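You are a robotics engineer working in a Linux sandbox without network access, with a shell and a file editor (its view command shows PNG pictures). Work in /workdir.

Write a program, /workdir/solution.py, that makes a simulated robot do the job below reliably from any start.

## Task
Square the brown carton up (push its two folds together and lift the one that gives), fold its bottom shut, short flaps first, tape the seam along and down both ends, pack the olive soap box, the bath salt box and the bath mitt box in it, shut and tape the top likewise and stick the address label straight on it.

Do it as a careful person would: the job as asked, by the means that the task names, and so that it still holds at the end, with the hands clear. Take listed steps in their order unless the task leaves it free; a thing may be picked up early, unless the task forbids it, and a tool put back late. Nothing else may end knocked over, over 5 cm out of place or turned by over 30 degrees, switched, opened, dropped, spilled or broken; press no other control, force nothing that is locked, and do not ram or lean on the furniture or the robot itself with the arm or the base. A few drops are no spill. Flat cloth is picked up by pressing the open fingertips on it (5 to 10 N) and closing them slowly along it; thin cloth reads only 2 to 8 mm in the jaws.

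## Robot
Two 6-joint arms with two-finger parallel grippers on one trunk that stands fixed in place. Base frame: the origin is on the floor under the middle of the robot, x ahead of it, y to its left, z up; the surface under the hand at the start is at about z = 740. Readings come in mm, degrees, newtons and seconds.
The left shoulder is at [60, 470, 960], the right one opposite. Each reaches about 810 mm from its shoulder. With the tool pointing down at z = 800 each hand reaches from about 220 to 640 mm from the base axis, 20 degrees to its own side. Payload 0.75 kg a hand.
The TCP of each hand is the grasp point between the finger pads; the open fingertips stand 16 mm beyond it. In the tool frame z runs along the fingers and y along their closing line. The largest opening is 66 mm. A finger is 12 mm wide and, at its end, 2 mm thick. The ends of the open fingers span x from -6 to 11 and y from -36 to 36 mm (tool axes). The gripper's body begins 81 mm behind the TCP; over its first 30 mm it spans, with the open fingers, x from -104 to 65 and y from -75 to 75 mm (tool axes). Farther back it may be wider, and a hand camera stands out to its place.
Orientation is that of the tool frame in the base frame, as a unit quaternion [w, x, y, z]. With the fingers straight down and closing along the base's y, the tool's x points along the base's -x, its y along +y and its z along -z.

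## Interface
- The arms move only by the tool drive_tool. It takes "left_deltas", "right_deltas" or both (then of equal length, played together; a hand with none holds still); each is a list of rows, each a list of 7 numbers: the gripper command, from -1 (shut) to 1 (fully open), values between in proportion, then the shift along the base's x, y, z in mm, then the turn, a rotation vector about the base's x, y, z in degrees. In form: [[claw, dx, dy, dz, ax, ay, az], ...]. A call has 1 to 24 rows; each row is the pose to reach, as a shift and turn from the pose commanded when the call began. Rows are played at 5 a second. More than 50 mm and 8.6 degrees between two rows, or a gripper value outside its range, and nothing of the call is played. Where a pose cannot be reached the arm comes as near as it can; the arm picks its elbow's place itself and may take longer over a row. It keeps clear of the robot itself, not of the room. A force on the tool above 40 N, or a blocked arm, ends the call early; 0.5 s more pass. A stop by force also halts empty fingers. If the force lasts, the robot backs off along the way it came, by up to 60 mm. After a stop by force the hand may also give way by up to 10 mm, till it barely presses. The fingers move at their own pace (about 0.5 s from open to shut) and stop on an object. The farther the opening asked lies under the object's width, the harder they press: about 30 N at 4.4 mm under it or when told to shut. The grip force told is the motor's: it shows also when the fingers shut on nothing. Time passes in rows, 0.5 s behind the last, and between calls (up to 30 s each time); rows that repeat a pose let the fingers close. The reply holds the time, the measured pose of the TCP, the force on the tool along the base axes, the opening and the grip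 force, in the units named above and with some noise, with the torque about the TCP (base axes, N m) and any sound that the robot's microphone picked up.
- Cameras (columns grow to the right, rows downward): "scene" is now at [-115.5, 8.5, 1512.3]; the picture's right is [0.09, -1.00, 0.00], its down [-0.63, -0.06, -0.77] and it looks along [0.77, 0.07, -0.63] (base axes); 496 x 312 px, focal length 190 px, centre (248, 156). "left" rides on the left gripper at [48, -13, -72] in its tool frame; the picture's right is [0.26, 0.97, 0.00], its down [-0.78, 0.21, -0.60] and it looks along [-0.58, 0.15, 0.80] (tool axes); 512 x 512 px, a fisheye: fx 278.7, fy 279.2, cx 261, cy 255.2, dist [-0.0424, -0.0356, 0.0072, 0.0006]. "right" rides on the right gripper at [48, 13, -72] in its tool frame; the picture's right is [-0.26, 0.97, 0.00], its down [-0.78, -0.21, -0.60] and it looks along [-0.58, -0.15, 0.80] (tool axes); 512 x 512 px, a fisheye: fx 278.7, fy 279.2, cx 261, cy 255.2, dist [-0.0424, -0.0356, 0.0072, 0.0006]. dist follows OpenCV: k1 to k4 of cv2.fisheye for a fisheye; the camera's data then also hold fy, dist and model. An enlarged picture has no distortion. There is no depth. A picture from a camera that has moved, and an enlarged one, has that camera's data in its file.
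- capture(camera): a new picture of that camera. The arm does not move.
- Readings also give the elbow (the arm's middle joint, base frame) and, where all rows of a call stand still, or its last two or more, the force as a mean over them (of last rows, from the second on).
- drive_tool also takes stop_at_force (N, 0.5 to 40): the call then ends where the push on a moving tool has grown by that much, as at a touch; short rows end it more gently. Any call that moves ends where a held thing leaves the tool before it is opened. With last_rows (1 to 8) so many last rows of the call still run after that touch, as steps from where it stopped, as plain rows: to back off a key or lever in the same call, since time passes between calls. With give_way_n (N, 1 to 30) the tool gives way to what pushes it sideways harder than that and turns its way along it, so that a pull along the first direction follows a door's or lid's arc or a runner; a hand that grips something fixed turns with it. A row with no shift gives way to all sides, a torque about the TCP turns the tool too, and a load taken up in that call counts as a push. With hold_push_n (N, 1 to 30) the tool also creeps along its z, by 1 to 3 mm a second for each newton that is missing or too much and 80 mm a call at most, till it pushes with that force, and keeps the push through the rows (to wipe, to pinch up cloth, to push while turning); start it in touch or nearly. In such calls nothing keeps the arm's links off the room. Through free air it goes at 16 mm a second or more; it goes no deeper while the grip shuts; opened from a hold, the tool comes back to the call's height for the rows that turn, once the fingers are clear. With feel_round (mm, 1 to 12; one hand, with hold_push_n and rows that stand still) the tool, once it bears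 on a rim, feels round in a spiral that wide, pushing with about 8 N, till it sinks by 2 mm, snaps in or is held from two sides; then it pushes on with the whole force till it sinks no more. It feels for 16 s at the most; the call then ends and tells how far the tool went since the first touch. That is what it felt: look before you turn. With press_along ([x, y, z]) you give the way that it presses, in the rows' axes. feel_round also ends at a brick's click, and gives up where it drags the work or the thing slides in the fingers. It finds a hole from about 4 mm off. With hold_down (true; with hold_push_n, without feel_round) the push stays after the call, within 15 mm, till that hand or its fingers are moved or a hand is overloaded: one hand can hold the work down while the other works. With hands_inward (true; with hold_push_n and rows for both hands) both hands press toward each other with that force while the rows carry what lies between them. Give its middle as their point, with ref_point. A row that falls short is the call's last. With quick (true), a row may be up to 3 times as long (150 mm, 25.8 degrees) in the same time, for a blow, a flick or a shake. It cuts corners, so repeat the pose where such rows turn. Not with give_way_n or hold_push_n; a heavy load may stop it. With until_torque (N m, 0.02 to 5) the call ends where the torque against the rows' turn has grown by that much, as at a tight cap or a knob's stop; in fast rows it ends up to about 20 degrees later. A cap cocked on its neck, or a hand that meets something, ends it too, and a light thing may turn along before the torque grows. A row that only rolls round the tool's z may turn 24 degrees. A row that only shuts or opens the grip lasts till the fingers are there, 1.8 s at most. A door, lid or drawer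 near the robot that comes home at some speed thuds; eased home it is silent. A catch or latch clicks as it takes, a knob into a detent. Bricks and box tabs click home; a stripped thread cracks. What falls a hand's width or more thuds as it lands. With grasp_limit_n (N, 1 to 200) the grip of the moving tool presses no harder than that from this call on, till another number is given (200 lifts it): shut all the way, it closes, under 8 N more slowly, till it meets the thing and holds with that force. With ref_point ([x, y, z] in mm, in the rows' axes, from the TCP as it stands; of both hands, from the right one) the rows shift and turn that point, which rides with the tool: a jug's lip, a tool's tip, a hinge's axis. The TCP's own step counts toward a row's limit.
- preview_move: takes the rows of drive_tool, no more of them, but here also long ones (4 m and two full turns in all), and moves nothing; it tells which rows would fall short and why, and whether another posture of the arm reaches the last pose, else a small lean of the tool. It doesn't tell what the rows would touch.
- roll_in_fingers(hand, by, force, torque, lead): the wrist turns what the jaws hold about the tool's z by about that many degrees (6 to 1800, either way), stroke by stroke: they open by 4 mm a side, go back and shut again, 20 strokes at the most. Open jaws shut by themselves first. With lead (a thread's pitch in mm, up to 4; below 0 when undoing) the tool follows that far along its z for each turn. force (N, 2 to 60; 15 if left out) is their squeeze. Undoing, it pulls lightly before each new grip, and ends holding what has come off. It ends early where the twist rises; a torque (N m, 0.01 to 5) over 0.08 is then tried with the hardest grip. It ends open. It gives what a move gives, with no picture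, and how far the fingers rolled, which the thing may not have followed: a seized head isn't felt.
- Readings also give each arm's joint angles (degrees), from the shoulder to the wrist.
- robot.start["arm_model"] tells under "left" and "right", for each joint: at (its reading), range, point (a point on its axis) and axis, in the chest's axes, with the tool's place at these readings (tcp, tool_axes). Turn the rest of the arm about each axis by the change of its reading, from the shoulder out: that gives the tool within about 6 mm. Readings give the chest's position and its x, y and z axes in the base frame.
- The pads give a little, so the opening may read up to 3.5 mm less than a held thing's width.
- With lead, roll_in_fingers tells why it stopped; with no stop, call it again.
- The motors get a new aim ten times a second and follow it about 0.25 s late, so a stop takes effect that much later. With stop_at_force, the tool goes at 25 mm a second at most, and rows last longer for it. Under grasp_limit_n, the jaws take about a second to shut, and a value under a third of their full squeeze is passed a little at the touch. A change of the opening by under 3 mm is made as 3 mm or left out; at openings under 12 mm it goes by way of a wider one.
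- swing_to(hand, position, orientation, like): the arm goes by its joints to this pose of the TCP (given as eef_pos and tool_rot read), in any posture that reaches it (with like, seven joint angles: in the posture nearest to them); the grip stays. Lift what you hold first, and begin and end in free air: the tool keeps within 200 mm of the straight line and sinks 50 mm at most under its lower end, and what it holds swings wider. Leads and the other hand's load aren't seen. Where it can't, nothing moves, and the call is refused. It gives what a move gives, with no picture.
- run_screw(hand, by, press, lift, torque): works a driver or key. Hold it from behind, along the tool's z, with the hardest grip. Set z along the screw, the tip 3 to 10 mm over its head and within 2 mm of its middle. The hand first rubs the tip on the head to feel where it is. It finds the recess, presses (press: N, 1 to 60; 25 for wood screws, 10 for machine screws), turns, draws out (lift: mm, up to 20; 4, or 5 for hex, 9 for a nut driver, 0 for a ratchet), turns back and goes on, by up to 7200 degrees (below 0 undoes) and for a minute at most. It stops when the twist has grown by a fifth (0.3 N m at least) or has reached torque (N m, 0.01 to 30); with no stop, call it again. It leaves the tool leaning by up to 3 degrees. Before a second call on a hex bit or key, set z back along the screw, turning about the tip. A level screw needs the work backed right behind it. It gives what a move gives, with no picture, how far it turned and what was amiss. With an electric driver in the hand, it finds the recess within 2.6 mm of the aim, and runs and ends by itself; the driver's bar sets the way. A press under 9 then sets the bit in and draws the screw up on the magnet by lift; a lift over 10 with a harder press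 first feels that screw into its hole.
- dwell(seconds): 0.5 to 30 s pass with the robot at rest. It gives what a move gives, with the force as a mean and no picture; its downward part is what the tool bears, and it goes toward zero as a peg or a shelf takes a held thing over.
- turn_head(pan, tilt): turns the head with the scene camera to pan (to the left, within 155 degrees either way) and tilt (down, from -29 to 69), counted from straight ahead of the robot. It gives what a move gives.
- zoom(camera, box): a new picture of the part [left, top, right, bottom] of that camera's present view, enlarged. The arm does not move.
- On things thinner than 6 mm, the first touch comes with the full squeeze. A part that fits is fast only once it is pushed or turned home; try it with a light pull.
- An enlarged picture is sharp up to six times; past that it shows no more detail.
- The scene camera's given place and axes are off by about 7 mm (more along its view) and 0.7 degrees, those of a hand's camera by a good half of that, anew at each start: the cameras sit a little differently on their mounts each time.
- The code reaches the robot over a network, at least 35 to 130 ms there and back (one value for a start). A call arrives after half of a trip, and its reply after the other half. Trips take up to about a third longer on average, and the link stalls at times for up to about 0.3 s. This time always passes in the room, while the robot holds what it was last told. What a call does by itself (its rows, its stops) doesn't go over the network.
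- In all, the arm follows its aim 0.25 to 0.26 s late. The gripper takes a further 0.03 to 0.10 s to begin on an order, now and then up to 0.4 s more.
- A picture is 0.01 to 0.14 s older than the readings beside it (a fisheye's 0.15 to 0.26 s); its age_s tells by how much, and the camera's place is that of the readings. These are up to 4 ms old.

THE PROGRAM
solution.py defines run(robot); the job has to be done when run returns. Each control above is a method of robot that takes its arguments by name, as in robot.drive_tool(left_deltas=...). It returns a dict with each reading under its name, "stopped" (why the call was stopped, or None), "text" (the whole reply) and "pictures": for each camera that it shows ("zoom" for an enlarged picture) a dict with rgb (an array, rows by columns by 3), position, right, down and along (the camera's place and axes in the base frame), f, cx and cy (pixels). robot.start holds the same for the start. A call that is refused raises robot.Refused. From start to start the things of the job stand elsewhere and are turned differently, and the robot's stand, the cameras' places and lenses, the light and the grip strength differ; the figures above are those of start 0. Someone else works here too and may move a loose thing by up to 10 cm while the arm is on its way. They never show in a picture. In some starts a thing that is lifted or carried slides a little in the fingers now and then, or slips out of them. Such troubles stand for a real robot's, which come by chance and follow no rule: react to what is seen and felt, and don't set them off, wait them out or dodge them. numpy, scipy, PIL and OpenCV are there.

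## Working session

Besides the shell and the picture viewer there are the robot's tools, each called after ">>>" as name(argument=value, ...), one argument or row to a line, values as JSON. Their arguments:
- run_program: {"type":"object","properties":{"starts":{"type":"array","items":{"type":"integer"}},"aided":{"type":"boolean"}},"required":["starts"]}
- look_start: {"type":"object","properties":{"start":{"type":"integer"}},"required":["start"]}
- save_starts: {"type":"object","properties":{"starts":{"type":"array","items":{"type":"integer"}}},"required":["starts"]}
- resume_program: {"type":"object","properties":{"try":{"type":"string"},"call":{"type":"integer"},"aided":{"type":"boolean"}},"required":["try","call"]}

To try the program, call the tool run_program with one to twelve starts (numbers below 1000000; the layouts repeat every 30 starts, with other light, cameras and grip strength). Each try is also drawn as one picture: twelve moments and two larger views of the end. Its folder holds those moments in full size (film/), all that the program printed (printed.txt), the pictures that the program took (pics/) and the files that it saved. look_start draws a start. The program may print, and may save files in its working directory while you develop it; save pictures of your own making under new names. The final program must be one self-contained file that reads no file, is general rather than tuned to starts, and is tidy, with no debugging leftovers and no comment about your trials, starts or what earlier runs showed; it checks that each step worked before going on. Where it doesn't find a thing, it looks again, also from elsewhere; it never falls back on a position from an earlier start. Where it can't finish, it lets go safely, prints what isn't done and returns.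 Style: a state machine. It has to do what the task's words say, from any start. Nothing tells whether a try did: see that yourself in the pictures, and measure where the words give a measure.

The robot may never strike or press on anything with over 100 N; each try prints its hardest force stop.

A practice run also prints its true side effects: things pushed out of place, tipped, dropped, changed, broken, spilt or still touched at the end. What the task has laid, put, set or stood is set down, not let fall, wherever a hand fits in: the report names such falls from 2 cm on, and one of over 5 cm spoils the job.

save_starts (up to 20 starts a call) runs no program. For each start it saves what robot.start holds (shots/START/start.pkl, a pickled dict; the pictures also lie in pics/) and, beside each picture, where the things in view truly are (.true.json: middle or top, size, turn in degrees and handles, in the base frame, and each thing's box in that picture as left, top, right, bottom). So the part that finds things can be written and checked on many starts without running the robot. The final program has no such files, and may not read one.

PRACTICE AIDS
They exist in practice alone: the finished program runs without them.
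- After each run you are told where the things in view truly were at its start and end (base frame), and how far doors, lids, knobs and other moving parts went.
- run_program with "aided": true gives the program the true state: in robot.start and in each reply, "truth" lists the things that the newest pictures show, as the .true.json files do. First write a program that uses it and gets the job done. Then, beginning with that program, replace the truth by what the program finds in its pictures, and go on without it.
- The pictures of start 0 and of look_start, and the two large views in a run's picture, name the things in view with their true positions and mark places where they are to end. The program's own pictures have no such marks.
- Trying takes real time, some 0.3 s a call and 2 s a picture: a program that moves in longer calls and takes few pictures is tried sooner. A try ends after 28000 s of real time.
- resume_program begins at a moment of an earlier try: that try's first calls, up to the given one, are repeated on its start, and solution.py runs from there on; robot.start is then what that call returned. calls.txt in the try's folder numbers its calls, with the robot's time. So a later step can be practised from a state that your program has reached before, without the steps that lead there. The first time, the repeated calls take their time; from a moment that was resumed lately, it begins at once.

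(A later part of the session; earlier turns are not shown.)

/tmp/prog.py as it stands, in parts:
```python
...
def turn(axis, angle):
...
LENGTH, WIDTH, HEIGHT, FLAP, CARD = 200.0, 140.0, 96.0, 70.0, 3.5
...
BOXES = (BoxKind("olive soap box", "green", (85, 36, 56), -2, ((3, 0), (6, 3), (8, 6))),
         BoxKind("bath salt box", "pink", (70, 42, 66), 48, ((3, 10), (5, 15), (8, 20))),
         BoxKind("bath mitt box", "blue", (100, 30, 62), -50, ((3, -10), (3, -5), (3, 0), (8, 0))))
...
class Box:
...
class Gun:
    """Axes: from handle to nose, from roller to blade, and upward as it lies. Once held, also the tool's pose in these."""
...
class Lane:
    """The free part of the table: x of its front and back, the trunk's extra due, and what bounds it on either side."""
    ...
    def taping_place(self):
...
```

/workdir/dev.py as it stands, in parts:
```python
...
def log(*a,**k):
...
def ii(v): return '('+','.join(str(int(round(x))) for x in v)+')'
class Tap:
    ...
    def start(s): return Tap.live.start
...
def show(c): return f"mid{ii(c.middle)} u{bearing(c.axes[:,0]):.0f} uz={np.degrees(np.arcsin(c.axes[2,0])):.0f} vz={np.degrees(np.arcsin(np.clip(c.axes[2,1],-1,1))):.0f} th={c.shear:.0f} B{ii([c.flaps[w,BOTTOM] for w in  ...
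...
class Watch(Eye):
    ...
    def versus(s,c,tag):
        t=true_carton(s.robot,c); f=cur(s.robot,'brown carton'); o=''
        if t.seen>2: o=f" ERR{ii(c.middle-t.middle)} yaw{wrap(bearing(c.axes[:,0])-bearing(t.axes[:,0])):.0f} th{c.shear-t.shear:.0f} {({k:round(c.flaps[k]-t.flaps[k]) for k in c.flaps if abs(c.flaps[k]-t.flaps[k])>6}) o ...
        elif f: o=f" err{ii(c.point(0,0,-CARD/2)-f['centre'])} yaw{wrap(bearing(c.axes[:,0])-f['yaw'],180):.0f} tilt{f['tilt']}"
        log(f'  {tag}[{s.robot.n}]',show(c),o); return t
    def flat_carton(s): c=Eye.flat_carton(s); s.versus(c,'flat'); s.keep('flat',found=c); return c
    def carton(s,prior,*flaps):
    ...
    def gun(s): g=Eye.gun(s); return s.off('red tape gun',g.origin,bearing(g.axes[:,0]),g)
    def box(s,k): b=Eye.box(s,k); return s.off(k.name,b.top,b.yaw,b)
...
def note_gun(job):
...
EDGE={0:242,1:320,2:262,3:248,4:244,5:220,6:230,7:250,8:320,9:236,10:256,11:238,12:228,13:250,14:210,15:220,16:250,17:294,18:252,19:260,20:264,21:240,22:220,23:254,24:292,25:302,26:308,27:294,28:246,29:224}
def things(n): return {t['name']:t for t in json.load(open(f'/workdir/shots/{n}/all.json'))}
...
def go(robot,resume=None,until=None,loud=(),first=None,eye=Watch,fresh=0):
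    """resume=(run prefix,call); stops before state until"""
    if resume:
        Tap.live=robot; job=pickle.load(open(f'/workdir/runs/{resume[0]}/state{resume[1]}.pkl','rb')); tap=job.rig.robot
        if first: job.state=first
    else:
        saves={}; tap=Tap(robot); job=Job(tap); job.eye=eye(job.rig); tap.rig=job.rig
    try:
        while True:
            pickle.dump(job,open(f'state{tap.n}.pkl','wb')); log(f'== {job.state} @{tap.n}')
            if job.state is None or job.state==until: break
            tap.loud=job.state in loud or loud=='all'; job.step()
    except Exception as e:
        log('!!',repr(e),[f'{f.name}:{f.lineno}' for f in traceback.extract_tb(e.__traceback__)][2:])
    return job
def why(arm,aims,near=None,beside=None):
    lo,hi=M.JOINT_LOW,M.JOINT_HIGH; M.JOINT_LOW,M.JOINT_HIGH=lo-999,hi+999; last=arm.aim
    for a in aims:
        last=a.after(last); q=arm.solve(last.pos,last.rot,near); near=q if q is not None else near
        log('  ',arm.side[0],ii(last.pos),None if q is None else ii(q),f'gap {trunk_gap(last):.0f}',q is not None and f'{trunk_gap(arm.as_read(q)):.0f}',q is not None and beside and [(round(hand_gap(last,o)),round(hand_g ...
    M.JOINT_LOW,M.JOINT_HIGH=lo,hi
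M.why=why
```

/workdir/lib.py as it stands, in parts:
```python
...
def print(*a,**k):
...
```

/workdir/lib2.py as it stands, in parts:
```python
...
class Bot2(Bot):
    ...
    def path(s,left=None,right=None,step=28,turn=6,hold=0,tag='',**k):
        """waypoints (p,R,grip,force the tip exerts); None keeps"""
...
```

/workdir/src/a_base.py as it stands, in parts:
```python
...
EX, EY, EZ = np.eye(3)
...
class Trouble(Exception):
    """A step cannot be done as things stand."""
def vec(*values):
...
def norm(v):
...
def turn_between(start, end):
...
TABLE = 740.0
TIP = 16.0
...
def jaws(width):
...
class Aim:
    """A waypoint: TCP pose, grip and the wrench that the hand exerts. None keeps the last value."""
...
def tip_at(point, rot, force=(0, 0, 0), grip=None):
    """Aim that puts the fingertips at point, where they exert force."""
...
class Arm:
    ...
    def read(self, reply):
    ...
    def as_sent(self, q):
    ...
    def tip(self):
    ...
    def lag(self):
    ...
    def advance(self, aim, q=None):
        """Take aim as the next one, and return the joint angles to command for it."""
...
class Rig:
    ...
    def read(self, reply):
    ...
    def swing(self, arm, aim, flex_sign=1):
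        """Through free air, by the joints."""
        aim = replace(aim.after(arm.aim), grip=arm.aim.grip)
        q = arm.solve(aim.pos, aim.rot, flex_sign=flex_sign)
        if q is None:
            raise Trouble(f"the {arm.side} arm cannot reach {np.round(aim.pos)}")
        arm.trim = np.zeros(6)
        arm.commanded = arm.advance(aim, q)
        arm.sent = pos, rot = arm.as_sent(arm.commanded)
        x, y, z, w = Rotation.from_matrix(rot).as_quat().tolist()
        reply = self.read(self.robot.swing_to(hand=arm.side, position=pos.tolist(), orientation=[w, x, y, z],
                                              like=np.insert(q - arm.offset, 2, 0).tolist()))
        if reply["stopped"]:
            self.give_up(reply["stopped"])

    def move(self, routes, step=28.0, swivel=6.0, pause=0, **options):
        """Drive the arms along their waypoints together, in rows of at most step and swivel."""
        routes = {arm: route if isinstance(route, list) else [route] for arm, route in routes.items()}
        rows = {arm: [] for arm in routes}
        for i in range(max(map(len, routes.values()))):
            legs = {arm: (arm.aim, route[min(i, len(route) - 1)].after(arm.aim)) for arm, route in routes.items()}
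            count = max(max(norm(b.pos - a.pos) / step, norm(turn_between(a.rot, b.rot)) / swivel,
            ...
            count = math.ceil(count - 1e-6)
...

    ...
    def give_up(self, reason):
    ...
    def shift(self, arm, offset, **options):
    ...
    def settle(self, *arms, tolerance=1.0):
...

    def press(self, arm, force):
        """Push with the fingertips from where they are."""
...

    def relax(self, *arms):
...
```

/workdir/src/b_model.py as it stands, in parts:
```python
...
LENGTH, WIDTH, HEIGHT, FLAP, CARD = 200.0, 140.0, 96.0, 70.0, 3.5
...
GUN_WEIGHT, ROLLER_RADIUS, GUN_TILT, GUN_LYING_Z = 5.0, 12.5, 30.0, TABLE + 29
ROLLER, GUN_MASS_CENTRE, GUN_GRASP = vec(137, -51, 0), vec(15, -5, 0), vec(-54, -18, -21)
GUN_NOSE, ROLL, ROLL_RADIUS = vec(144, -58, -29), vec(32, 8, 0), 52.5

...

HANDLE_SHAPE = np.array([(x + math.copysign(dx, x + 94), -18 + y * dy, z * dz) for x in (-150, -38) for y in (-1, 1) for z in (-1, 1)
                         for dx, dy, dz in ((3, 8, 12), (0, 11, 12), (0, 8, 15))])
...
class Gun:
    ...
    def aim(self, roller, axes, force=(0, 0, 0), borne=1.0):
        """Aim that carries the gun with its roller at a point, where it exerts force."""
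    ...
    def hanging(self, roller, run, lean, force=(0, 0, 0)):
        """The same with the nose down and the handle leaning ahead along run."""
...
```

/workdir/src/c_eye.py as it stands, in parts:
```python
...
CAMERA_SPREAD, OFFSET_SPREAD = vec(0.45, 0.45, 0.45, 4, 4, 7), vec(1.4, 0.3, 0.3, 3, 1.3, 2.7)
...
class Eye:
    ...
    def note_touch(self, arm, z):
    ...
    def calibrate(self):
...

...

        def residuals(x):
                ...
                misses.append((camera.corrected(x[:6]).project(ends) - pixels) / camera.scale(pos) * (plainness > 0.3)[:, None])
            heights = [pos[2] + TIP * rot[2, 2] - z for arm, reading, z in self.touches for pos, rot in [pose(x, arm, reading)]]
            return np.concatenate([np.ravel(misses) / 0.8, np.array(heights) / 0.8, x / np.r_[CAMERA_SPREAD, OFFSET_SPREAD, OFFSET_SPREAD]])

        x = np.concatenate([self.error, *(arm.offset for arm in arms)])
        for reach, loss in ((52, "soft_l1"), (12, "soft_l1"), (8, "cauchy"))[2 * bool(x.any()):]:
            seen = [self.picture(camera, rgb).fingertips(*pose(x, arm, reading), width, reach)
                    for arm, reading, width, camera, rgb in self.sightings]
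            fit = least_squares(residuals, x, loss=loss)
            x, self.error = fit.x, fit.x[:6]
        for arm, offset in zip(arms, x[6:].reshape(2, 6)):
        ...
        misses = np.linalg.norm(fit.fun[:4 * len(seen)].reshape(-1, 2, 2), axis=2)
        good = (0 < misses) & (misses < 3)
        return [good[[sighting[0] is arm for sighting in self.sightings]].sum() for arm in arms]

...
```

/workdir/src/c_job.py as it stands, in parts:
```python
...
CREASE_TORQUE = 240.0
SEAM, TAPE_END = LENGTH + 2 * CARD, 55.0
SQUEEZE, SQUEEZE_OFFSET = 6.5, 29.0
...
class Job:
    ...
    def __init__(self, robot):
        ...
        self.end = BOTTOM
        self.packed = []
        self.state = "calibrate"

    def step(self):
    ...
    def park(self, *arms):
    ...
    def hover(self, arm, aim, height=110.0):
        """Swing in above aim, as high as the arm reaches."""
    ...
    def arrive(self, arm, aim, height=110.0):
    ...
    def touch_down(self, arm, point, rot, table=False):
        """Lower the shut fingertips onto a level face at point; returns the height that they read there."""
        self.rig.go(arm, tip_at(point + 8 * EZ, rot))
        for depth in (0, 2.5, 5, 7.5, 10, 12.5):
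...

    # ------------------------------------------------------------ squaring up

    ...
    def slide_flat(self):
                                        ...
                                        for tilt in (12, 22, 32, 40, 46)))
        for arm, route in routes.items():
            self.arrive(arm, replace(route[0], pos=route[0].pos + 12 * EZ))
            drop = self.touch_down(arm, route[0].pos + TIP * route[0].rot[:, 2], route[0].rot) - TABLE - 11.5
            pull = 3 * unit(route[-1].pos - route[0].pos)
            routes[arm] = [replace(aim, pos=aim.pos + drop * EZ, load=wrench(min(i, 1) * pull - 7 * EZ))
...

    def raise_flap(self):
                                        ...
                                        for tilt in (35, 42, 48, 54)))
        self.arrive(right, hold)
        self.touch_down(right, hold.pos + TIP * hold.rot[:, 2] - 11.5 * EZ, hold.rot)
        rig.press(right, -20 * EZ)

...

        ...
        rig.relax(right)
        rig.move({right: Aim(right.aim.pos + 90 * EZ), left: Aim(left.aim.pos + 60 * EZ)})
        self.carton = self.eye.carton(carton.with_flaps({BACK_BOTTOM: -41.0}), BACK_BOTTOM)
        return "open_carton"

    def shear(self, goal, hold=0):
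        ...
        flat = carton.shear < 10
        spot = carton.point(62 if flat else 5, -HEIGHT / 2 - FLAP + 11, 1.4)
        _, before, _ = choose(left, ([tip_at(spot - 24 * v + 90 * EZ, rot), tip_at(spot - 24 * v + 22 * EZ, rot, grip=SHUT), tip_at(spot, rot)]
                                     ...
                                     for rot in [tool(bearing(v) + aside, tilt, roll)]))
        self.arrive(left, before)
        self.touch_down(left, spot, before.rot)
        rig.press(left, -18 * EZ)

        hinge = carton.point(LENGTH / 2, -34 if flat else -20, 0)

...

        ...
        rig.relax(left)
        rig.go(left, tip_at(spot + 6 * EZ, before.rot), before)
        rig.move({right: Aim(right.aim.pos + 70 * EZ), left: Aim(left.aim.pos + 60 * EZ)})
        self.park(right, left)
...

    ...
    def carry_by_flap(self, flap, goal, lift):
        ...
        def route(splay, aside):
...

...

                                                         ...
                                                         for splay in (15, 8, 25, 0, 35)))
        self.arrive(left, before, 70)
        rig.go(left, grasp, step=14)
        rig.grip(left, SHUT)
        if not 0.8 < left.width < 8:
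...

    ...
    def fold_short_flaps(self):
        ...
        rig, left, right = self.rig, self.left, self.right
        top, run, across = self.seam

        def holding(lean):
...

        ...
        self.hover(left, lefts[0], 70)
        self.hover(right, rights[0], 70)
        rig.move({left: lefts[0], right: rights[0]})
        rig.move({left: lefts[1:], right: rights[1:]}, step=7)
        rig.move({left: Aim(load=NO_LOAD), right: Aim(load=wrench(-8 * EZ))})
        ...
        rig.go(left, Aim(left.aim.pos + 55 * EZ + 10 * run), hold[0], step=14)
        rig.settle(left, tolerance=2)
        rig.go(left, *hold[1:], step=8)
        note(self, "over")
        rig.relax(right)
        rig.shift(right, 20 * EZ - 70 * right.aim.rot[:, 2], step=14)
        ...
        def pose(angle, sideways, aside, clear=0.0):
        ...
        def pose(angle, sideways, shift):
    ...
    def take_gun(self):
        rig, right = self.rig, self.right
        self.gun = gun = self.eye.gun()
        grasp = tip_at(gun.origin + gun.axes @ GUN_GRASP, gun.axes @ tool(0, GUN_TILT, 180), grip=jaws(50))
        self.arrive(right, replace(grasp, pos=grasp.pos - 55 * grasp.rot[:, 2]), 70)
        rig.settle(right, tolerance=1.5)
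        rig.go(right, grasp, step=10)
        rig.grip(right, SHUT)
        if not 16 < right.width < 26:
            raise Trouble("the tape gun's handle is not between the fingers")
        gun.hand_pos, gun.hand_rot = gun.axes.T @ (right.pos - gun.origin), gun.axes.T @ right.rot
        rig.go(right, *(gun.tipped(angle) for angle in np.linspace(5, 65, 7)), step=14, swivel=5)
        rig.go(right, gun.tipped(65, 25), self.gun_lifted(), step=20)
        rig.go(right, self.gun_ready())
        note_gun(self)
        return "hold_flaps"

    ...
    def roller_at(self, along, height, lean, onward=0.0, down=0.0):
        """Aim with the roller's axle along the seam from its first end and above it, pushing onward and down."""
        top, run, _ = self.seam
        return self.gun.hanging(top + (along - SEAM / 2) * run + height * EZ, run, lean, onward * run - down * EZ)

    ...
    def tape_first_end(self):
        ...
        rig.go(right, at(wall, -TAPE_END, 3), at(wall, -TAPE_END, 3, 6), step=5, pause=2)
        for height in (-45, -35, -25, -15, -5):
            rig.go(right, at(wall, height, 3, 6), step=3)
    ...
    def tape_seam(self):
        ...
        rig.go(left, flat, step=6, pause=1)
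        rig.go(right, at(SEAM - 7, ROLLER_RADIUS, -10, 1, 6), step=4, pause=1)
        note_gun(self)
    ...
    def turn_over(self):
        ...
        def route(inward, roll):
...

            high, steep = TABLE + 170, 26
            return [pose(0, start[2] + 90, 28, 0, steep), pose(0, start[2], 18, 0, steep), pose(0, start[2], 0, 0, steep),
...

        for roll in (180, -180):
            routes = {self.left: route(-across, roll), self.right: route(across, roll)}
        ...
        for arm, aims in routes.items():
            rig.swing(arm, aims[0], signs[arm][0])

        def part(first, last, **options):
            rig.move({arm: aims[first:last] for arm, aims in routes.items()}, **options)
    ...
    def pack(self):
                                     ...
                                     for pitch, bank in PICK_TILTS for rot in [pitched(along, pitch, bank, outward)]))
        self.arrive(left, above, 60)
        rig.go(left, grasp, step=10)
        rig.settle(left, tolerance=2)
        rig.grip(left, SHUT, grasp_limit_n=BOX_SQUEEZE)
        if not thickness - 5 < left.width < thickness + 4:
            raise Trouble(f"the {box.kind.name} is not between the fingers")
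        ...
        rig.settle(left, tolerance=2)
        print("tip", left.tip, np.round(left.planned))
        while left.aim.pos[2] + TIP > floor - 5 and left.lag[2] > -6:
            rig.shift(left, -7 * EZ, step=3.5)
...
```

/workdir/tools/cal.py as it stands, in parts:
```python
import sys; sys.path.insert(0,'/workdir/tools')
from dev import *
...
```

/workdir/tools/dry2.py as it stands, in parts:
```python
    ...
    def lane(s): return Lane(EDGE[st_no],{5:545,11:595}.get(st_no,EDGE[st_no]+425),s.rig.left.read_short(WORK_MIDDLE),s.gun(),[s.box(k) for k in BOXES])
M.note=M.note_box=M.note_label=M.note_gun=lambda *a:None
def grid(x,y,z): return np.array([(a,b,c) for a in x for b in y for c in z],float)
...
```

View /workdir/v/a.png

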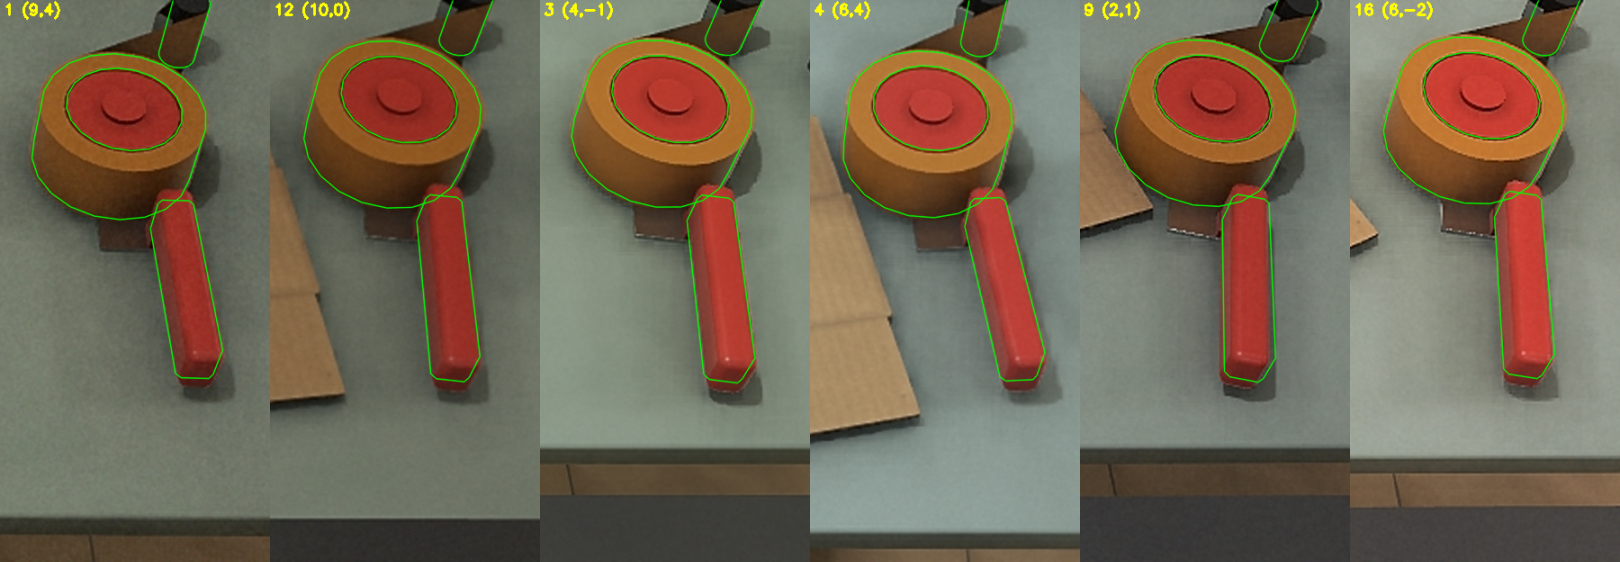

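```bash
cd /workdir && python3 - <<'E'
def sub(f,*pairs):
    s=open(f).read()
    for a,b in pairs:
        if isinstance(a,tuple): i=s.index(a[0]); a=s[i:s.index(a[1],i)]
        assert s.count(a)==1,(s.count(a),a)
        s=s.replace(a,b)
    open(f,'w').write(s)
import inspect
open('tools/ed.py','w').write('''def sub(f,*pairs):
    f='/workdir/'+f; s=open(f).read()
    for a,b in pairs:
        if isinstance(a,tuple): i=s.index(a[0]); s=s[:i]+b+s[s.index(a[1],i):]; continue
        assert s.count(a)==1,(s.count(a),a)
        s=s.replace(a,b)
    open(f,'w').write(s)
''')
E
python3 - <<'E'
import sys; sys.path.insert(0,'/workdir/tools')
from ed import sub
sub('src/a_base.py',
(("        arm.trim = np.zeros(6)\n        arm.commanded","    def move(self"),'''        arm.trim = np.zeros(6)
        arm.commanded = arm.advance(aim, q)
        arm.sent = pos, rot = arm.as_sent(arm.commanded)
        x, y, z, w = Rotation.from_matrix(rot).as_quat().tolist()
        try:
            reply = self.read(self.robot.swing_to(hand=arm.side, position=pos.tolist(), orientation=[w, x, y, z],
                                                  like=np.insert(q - arm.offset, 2, 0).tolist()))
        except self.robot.Refused as refusal:
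            reply = {"stopped": str(refusal)}
        if reply["stopped"]:
            self.give_up(reply["stopped"])

'''),
('''    def press(self, arm, force):''','''    def lower(self, arm, most, step=3.0):
        """Sink till the hand, or what it holds, is borne; tells whether it came to that."""
        for _ in range(math.ceil(most / step)):
            before = arm.pos[2]
            self.shift(arm, -step * EZ, pause=1)
            if before - arm.pos[2] < 0.35 * step and arm.lag[2] < -3.5:
                return True
        return False

    def press(self, arm, force):'''))
sub('src/b_model.py',
("vec(144, -58, -29), vec(32, 8, 0), 52.5","vec(144, -58, -29), vec(35, 8, 0), 52.5"),
("for x in (-150, -38) for y","for x in (-152, -28) for y"))
sub('src/c_eye.py',
(("            heights = [pos[2] + TIP","        x = np.concatenate([self.error"),'''            heights = [pos[2] + TIP * rot[2, 2] - z for arm, reading, z in self.touches for pos, rot in [pose(x, arm, reading)]]
            misses = np.ravel(misses) / 0.8
            return np.concatenate([np.sign(misses) * np.sqrt(loss(misses ** 2)), heights,
                                   x / np.r_[CAMERA_SPREAD, OFFSET_SPREAD, OFFSET_SPREAD]])

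        def mild(square):
            return 2 * np.sqrt(1 + square) - 2

'''),
('((52, "soft_l1"), (12, "soft_l1"), (8, "cauchy"))','((52, mild), (12, mild), (8, np.log1p))'),
("least_squares(residuals, x, loss=loss)","least_squares(residuals, x)"),
("good = (0 < misses) & (misses < 3)","good = (0 < misses) & (misses < 1.7)"),
("return [good[[sighting[0] is arm for sighting in self.sightings]].sum() for arm in arms]","return [int(good[[sighting[0] is arm for sighting in self.sightings]].sum()) for arm in arms]"))
sub('src/c_job.py',
(("        self.rig.go(arm, tip_at(point + 8 * EZ, rot))","    # ------------------------------------------------------------ squaring up"),'''        self.rig.go(arm, tip_at(point + 9 * EZ, rot), tip_at(point + 5 * EZ, rot))
        if not self.rig.lower(arm, 21):
            raise Trouble("the fingers found no surface")
        if table and abs(arm.tip[2] - TABLE) < 7:
            self.eye.note_touch(arm, TABLE + 0.5)
        return arm.tip[2]

    def confirm_carton(self):
        """Look once more with the hands poised: someone may have moved the carton meanwhile."""
        seen = self.eye.carton(self.carton)
        if norm(seen.middle - self.carton.middle) > 12 or norm(turn_between(seen.axes, self.carton.axes)) > 6:
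            self.carton = seen
            raise Trouble("the carton is not where it was")

'''),
('''        for arm, route in routes.items():
            self.arrive(arm, replace(route[0], pos=route[0].pos + 12 * EZ))
            drop''','''        for arm, route in routes.items():
            self.arrive(arm, replace(route[0], pos=route[0].pos + 20 * EZ))
            self.confirm_carton()
            drop'''),
('''        self.arrive(right, hold)
''','''        self.arrive(right, hold)
        self.confirm_carton()
'''),
('''        rig.move({right: Aim(right.aim.pos + 90 * EZ), left: Aim(left.aim.pos + 60 * EZ)})
''','''        rig.move({right: Aim(right.aim.pos + 90 * EZ), left: Aim(left.aim.pos + 60 * EZ)})
        self.park(left)
'''),
('''        self.arrive(left, before)
        self.touch_down(left, spot, before.rot)
''','''        self.arrive(left, before)
        self.confirm_carton()
        spot[2] = self.touch_down(left, spot, before.rot)
'''),
('''        rig.go(left, tip_at(spot + 6 * EZ, before.rot), before)
''','''        rig.go(left, tip_at(spot + 5 * EZ, before.rot, grip=jaws(12)), pause=2)
        rig.go(left, tip_at(spot + 5 * EZ - 22 * v, before.rot), Aim(before.pos), step=8)
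'''),
('''        self.arrive(left, before, 70)
''','''        self.arrive(left, before, 70)
        self.confirm_carton()
'''),
('''        self.hover(right, rights[0], 70)
''','''        self.hover(right, rights[0], 70)
        self.confirm_carton()
'''),
('''        rig.settle(left, tolerance=2)
        rig.go(left, flat, step=9, pause=2)
''','''        rig.settle(left, tolerance=2)
        self.confirm_carton()
        rig.go(left, flat, step=9, pause=2)
'''),
# taping
('''        top, run, _ = self.seam
        return self.gun.hanging(top + (along - SEAM / 2) * run + height * EZ, run''','''        top, run, across = self.seam
        return self.gun.hanging(top + (along - SEAM / 2) * run + (height + self.roller_rise) * EZ - ROLLER_DRIFT * across, run'''),
(("        for height in (-45, -35, -25, -15, -5):","        note_gun(self)\n        return \"tape_seam\""),'''        rig.go(right, at(wall, -5, 3, 6), step=3)
        rig.go(right, at(wall, 4, 3, 2), at(wall + 4, ROLLER_RADIUS + 4, 0), at(9, ROLLER_RADIUS + 4, -3, 1),
               at(11, ROLLER_RADIUS, -3, 1, TAPE_PRESS), step=4.5, pause=2)
        self.roller_rise = float(np.clip(-right.lag[2], -8, 8))
        print("  rise", self.roller_rise)
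        rig.go(right, at(11, ROLLER_RADIUS, -3, 1, TAPE_PRESS), at(85, ROLLER_RADIUS, -8, 1, TAPE_PRESS), step=4.5)
'''),
("at(SEAM - 7, ROLLER_RADIUS, -10, 1, 6), step=4, pause=1)","at(SEAM - 30, ROLLER_RADIUS, -8, 1, TAPE_PRESS), at(SEAM - 9, ROLLER_RADIUS, -8, 1, TAPE_PRESS - 1), step=4, pause=1)"),
("SEAM, TAPE_END = LENGTH + 2 * CARD, 55.0","SEAM, TAPE_END, TAPE_PRESS, ROLLER_DRIFT = LENGTH + 2 * CARD, 55.0, 8.0, 4.0"),
("        self.packed = []\n","        self.packed = []\n        self.roller_rise = 0.0\n"),
('''        self.gun = gun = self.eye.gun()
''','''        self.gun = gun = self.eye.gun()
        self.roller_rise = 0.0
'''),
('''        rig.settle(right, tolerance=1.5)
        rig.go(right, grasp, step=10)
''','''        rig.settle(right, tolerance=1.5)
        seen = self.eye.gun()
        if norm(seen.origin - gun.origin) > 12:
            raise Trouble("the tape gun is not where it was")
        rig.go(right, grasp, step=10)
'''),
('''            raise Trouble("the tape gun's handle is not between the fingers")
''','''            raise Trouble("the tape gun's handle is not between the fingers")
        print("  grip", rig.robot.last)
'''),
('''        self.arrive(left, above, 60)
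        rig.go(left, grasp, step=10)
''','''        self.arrive(left, above, 60)
        if norm(self.eye.box(box.kind).top - box.top) > 9:
            raise Trouble(f"the {box.kind.name} is not where it was")
        rig.go(left, grasp, step=10)
'''),
('''        print("tip", left.tip, np.round(left.planned))\n''',''),
# turning over
(("            high, steep = TABLE + 170, 26","        for roll in (180, -180):"),'''            high, low, steep = TABLE + 170, 13, 26
            return [pose(0, start[2] + 90, 28, 0, steep), pose(0, start[2], 18, 0, steep), pose(0, start[2], 0, 0, low),
                    pose(0, start[2], dip=low), pose(0, start[2] + 20, dip=low),
                    *(pose(share, high) for share in np.linspace(0, 1, 16)), pose(1, end[2] + 14, dip=low),
                    pose(1, end[2], dip=low), pose(1, end[2], 0, 0, low), pose(1, end[2] + 5, 20, 0, steep),
                    pose(1, end[2] + 110, 28, 0, steep)]

'''),
('''            rig.swing(arm, aims[0], signs[arm][0])
''','''            rig.swing(arm, aims[0], signs[arm][0])
        self.confirm_carton()
'''),
)
sub('dev.py',
("log(f'  {tag}[{s.robot.n}]',show(c),o); return t","log(f'  {tag}[{s.robot.n}]',show(c),o); return t"),
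(("    try:\n        while True:","def why("),'''    fails=0
    while True:
        pickle.dump(job,open(f'state{tap.n}.pkl','wb')); log(f'== {job.state} @{tap.n}')
        if job.state is None or job.state==until: break
        tap.loud=job.state in loud or loud=='all'
        try: job.step()
        except Exception as e:
            log('!!',repr(e),[f'{f.name}:{f.lineno}' for f in traceback.extract_tb(e.__traceback__)][2:])
            fails+=1
            if 'not where it was' not in str(e) or fails>3: break
            job.rig.relax(*job.rig.arms); job.rig.move({a:Aim(a.aim.pos+40*EZ) for a in job.rig.arms})
            if job.state!='hold_flaps': job.park(*job.rig.arms)
    return job
'''))
E
cat > solution.py <<'E'
import sys; sys.path.insert(0,'/workdir')
from dev import *
def run(robot): go(robot)
E
sed -i "s/^M.note=M.note_box/Tap.last=None\nM.note=M.note_box/" tools/dry2.py
OFF=1 timeout 570 tools/dryall.sh | sed 's/ [a-z_]* gap[2-7];//g; s/ [a-z_]* [lr]5[0-9];//g'
```

```text
0   slide_flat r47;  raise_flap r>table6;  open_carton gap-4;  square gap-5;    turn_over r>gun8;  fold_short_flaps r>gun8;   
1   
2   
3 == turn_over @172  open_carton gap-4;  square gap-5;  Trouble('the carton cannot be turned over where it stands') ['step:1166', 'turn_over:1669'];
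4   open_carton gap1;  square gap0;  turn_over r>gun8;  fold_short_flaps r>gun8;
5 == raise_flap @35  slide_flat C>leaf-4;  slide_flat C>leaf-4;  Trouble("the work is out of the left arm's reach") ['step:1166', 'raise_flap:1269', 'choose:105', 'choose:1138'];
6   open_carton gap-4;  square gap-5;  take_gun gap1;  return_gun gap1;  take_gun gap1;  return_gun gap1; 
7   take_gun r>carton10;  turn_over r>gun7;  fold_short_flaps r>gun8;
8   take_gun G>feed4;  return_gun G>feed4;  turn_over l>mitt-0;  take_gun G>feed4;  return_gun G>feed4;  press_label l45;
9    square gap1;  turn_over l>soap0; 
10   raise_flap r>table6;      turn_over r>gun8;  fold_short_flaps r>gun8;   
11   open_carton gap-2 r>gun9;   turn_over l>mitt-6;
12   open_carton gap-4 r>gun9;  square gap-5;  turn_over l>mitt3;
13   open_carton gap-4;  square gap-5; 
14 == tape_last_end @319  open_carton r>gun9;  Trouble("the work is out of the right arm's reach") ['step:1166', 'tape_last_end:1606', 'choose:105', 'choose:1138'];
15  
16   open_carton gap1;  square gap-0;  turn_over l>mitt5; 
17   open_carton gap-4;  square gap-5;  turn_over r>gun8;  pack l>salt9;
18   return_gun r>carton8;  turn_over r>gun8;  fold_short_flaps r>gun8; 
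19   open_carton gap1; 
20   open_carton gap1;  square gap-2;
21   open_carton gap-4;  square gap-5;   turn_over r>gun8;  fold_short_flaps r>gun8; 
22 == press_label @346  turn_over r>gun8;  fold_short_flaps r>gun8;   Trouble("the work is out of the left arm's reach") ['step:1166', 'press_label:1822', 'choose:105', 'choose:1138'];
23  
24   open_carton gap-4;  square gap-5;     turn_over r>gun8;  pack l>salt8;  fold_short_flaps r>gun0;
25    turn_over l>soap-2;  press_label l40;
26   press_label l48;
27   open_carton gap-4;  square gap-5;     fold_short_flaps r>gun0;
28   open_carton r>gun9;
29   open_carton r>gun6;  fold_short_flaps r>gun9; 
```

```bash
cd /workdir && python3 - <<'E'
import sys; sys.path.insert(0,'/workdir/tools')
from ed import sub
sub('src/c_job.py',
("-HEIGHT / 2 - FLAP + 11, 1.4)","-HEIGHT / 2 - FLAP + 10, 1.4)"),
("rig.go(left, tip_at(spot + 5 * EZ - 22 * v, before.rot), Aim(before.pos), step=8)",
 "upright = turn(np.cross(EZ, v), 7) @ before.rot\n        rig.go(left, tip_at(spot + 5 * EZ - 16 * v, upright), tip_at(spot + 22 * EZ - 24 * v, upright), step=8)"))
E
for s in 8 9 11 12 16 25 3; do echo "# $s"; OFF=1 V=1 U=draw_near python3 tools/dry2.py $s > /tmp/o; grep -E 'gap-|gap[01]' /tmp/o | grep '!!'; sed -n '/== turn_over/,$p' /tmp/o | grep -E 'near|^   [lr] ' | sort -k3 -n | awk 'NR<=2 || /gap -/' | cut -c1-110|head -5; done; python3 - <<'E'
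import sys; sys.path.insert(0,'/workdir')
from dev import *
for n in range(30):
    T=things(n); bs=[Box(k,vec(*T[k.name]['centre'][:2],T[k.name]['foot_top_z'][1]),T[k.name]['yaw']) for k in BOXES]; g=T['red tape gun']
    L=Lane(EDGE[n],700,0,Gun(vec(*g['centre']),turn(EZ,g['yaw'])),bs); c=np.vstack([b.corners for b in bs]); 
    print(n,'edge',EDGE[n],'gun',g['centre'][:2],g['yaw'],'box corner',ii(c[c[:,1].argmin()][:2]),'tape',ii(L.taping_place()[0][:2]),end=' | ' if n%2==0 else '\n')
E
```

```text
# 8
   near l>mitt 0 tip (434,22,826) pt (447,172,792)
   near l>mitt 0 tip (434,22,826) pt (447,172,792)
# 9
   near l>soap 0 tip (404,43,827) pt (456,183,804)
== draw_near @184
# 11
   near l>mitt -6 tip (404,72,827) pt (456,212,804)
   near l>mitt -4 tip (402,66,826) pt (453,203,792)
# 12
== draw_near @184
   near l>mitt 3 tip (404,73,827) pt (429,221,804)
# 16
== draw_near @184
   near l>mitt 5 tip (404,73,827) pt (429,221,804)
# 25
   near l>soap -2 tip (416,42,826) pt (429,192,792)
   near l>soap -2 tip (416,42,826) pt (429,192,792)
# 3
   l (405,72,833) (27,55,77,-101,-83,138) gap 223 242 None
   l (405,72,833) (27,55,77,-101,-83,138) gap 223 242 None
0 edge 242 gun [424.0, -161.0] 1.0 box corner (398,440) tape (360,31) | 1 edge 320 gun [531.0, -242.0] -1.0 box corner (569,317) tape (406,-28)
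2 edge 262 gun [479.0, -286.0] -3.0 box corner (312,242) tape (360,-5) | 3 edge 248 gun [432.0, -338.0] -8.0 box corner (485,220) tape (360,-5)
4 edge 244 gun [483.0, -173.0] 3.0 box corner (497,381) tape (360,19) | 5 edge 220 gun [424.0, -241.0] 3.0 box corner (349,271) tape (360,-5)
6 edge 230 gun [420.0, -310.0] 0.0 box corner (454,262) tape (360,-5) | 7 edge 250 gun [497.0, -172.0] -4.0 box corner (482,397) tape (360,20)
8 edge 320 gun [489.0, -354.0] -11.0 box corner (422,154) tape (406,-46) | 9 edge 236 gun [433.0, -336.0] -14.0 box corner (531,165) tape (360,-35)
10 edge 256 gun [425.0, -163.0] -2.0 box corner (480,472) tape (360,29) | 11 edge 238 gun [432.0, -284.0] 5.0 box corner (549,194) tape (360,-6)
12 edge 228 gun [446.0, -283.0] -7.0 box corner (436,214) tape (360,-5) | 13 edge 250 gun [443.0, -224.0] 3.0 box corner (514,296) tape (360,-5)
14 edge 210 gun [426.0, -241.0] 10.0 box corner (434,247) tape (360,-5) | 15 edge 220 gun [432.0, -284.0] -8.0 box corner (345,237) tape (360,-5)
16 edge 250 gun [441.0, -326.0] -11.0 box corner (411,223) tape (360,-5) | 17 edge 294 gun [496.0, -234.0] -4.0 box corner (629,288) tape (380,-15)
18 edge 252 gun [464.0, -197.0] -2.0 box corner (491,262) tape (360,-5) | 19 edge 260 gun [464.0, -230.0] 2.0 box corner (384,372) tape (360,-5)
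20 edge 264 gun [465.0, -269.0] 1.0 box corner (504,244) tape (360,-5) | 21 edge 240 gun [447.0, -149.0] -4.0 box corner (500,469) tape (360,43)
22 edge 220 gun [445.0, -190.0] 8.0 box corner (508,350) tape (360,2) | 23 edge 254 gun [429.0, -237.0] 4.0 box corner (452,250) tape (360,-5)
24 edge 292 gun [494.0, -141.0] 7.0 box corner (492,381) tape (378,51) | 25 edge 302 gun [538.0, -379.0] -3.0 box corner (439,174) tape (388,-26)
26 edge 308 gun [527.0, -228.0] 0.0 box corner (556,271) tape (394,-22) | 27 edge 294 gun [512.0, -141.0] 10.0 box corner (518,378) tape (380,51)
28 edge 246 gun [454.0, -230.0] 7.0 box corner (433,320) tape (360,-5) | 29 edge 224 gun [427.0, -205.0] 12.0 box corner (496,282) tape (360,-5)
```

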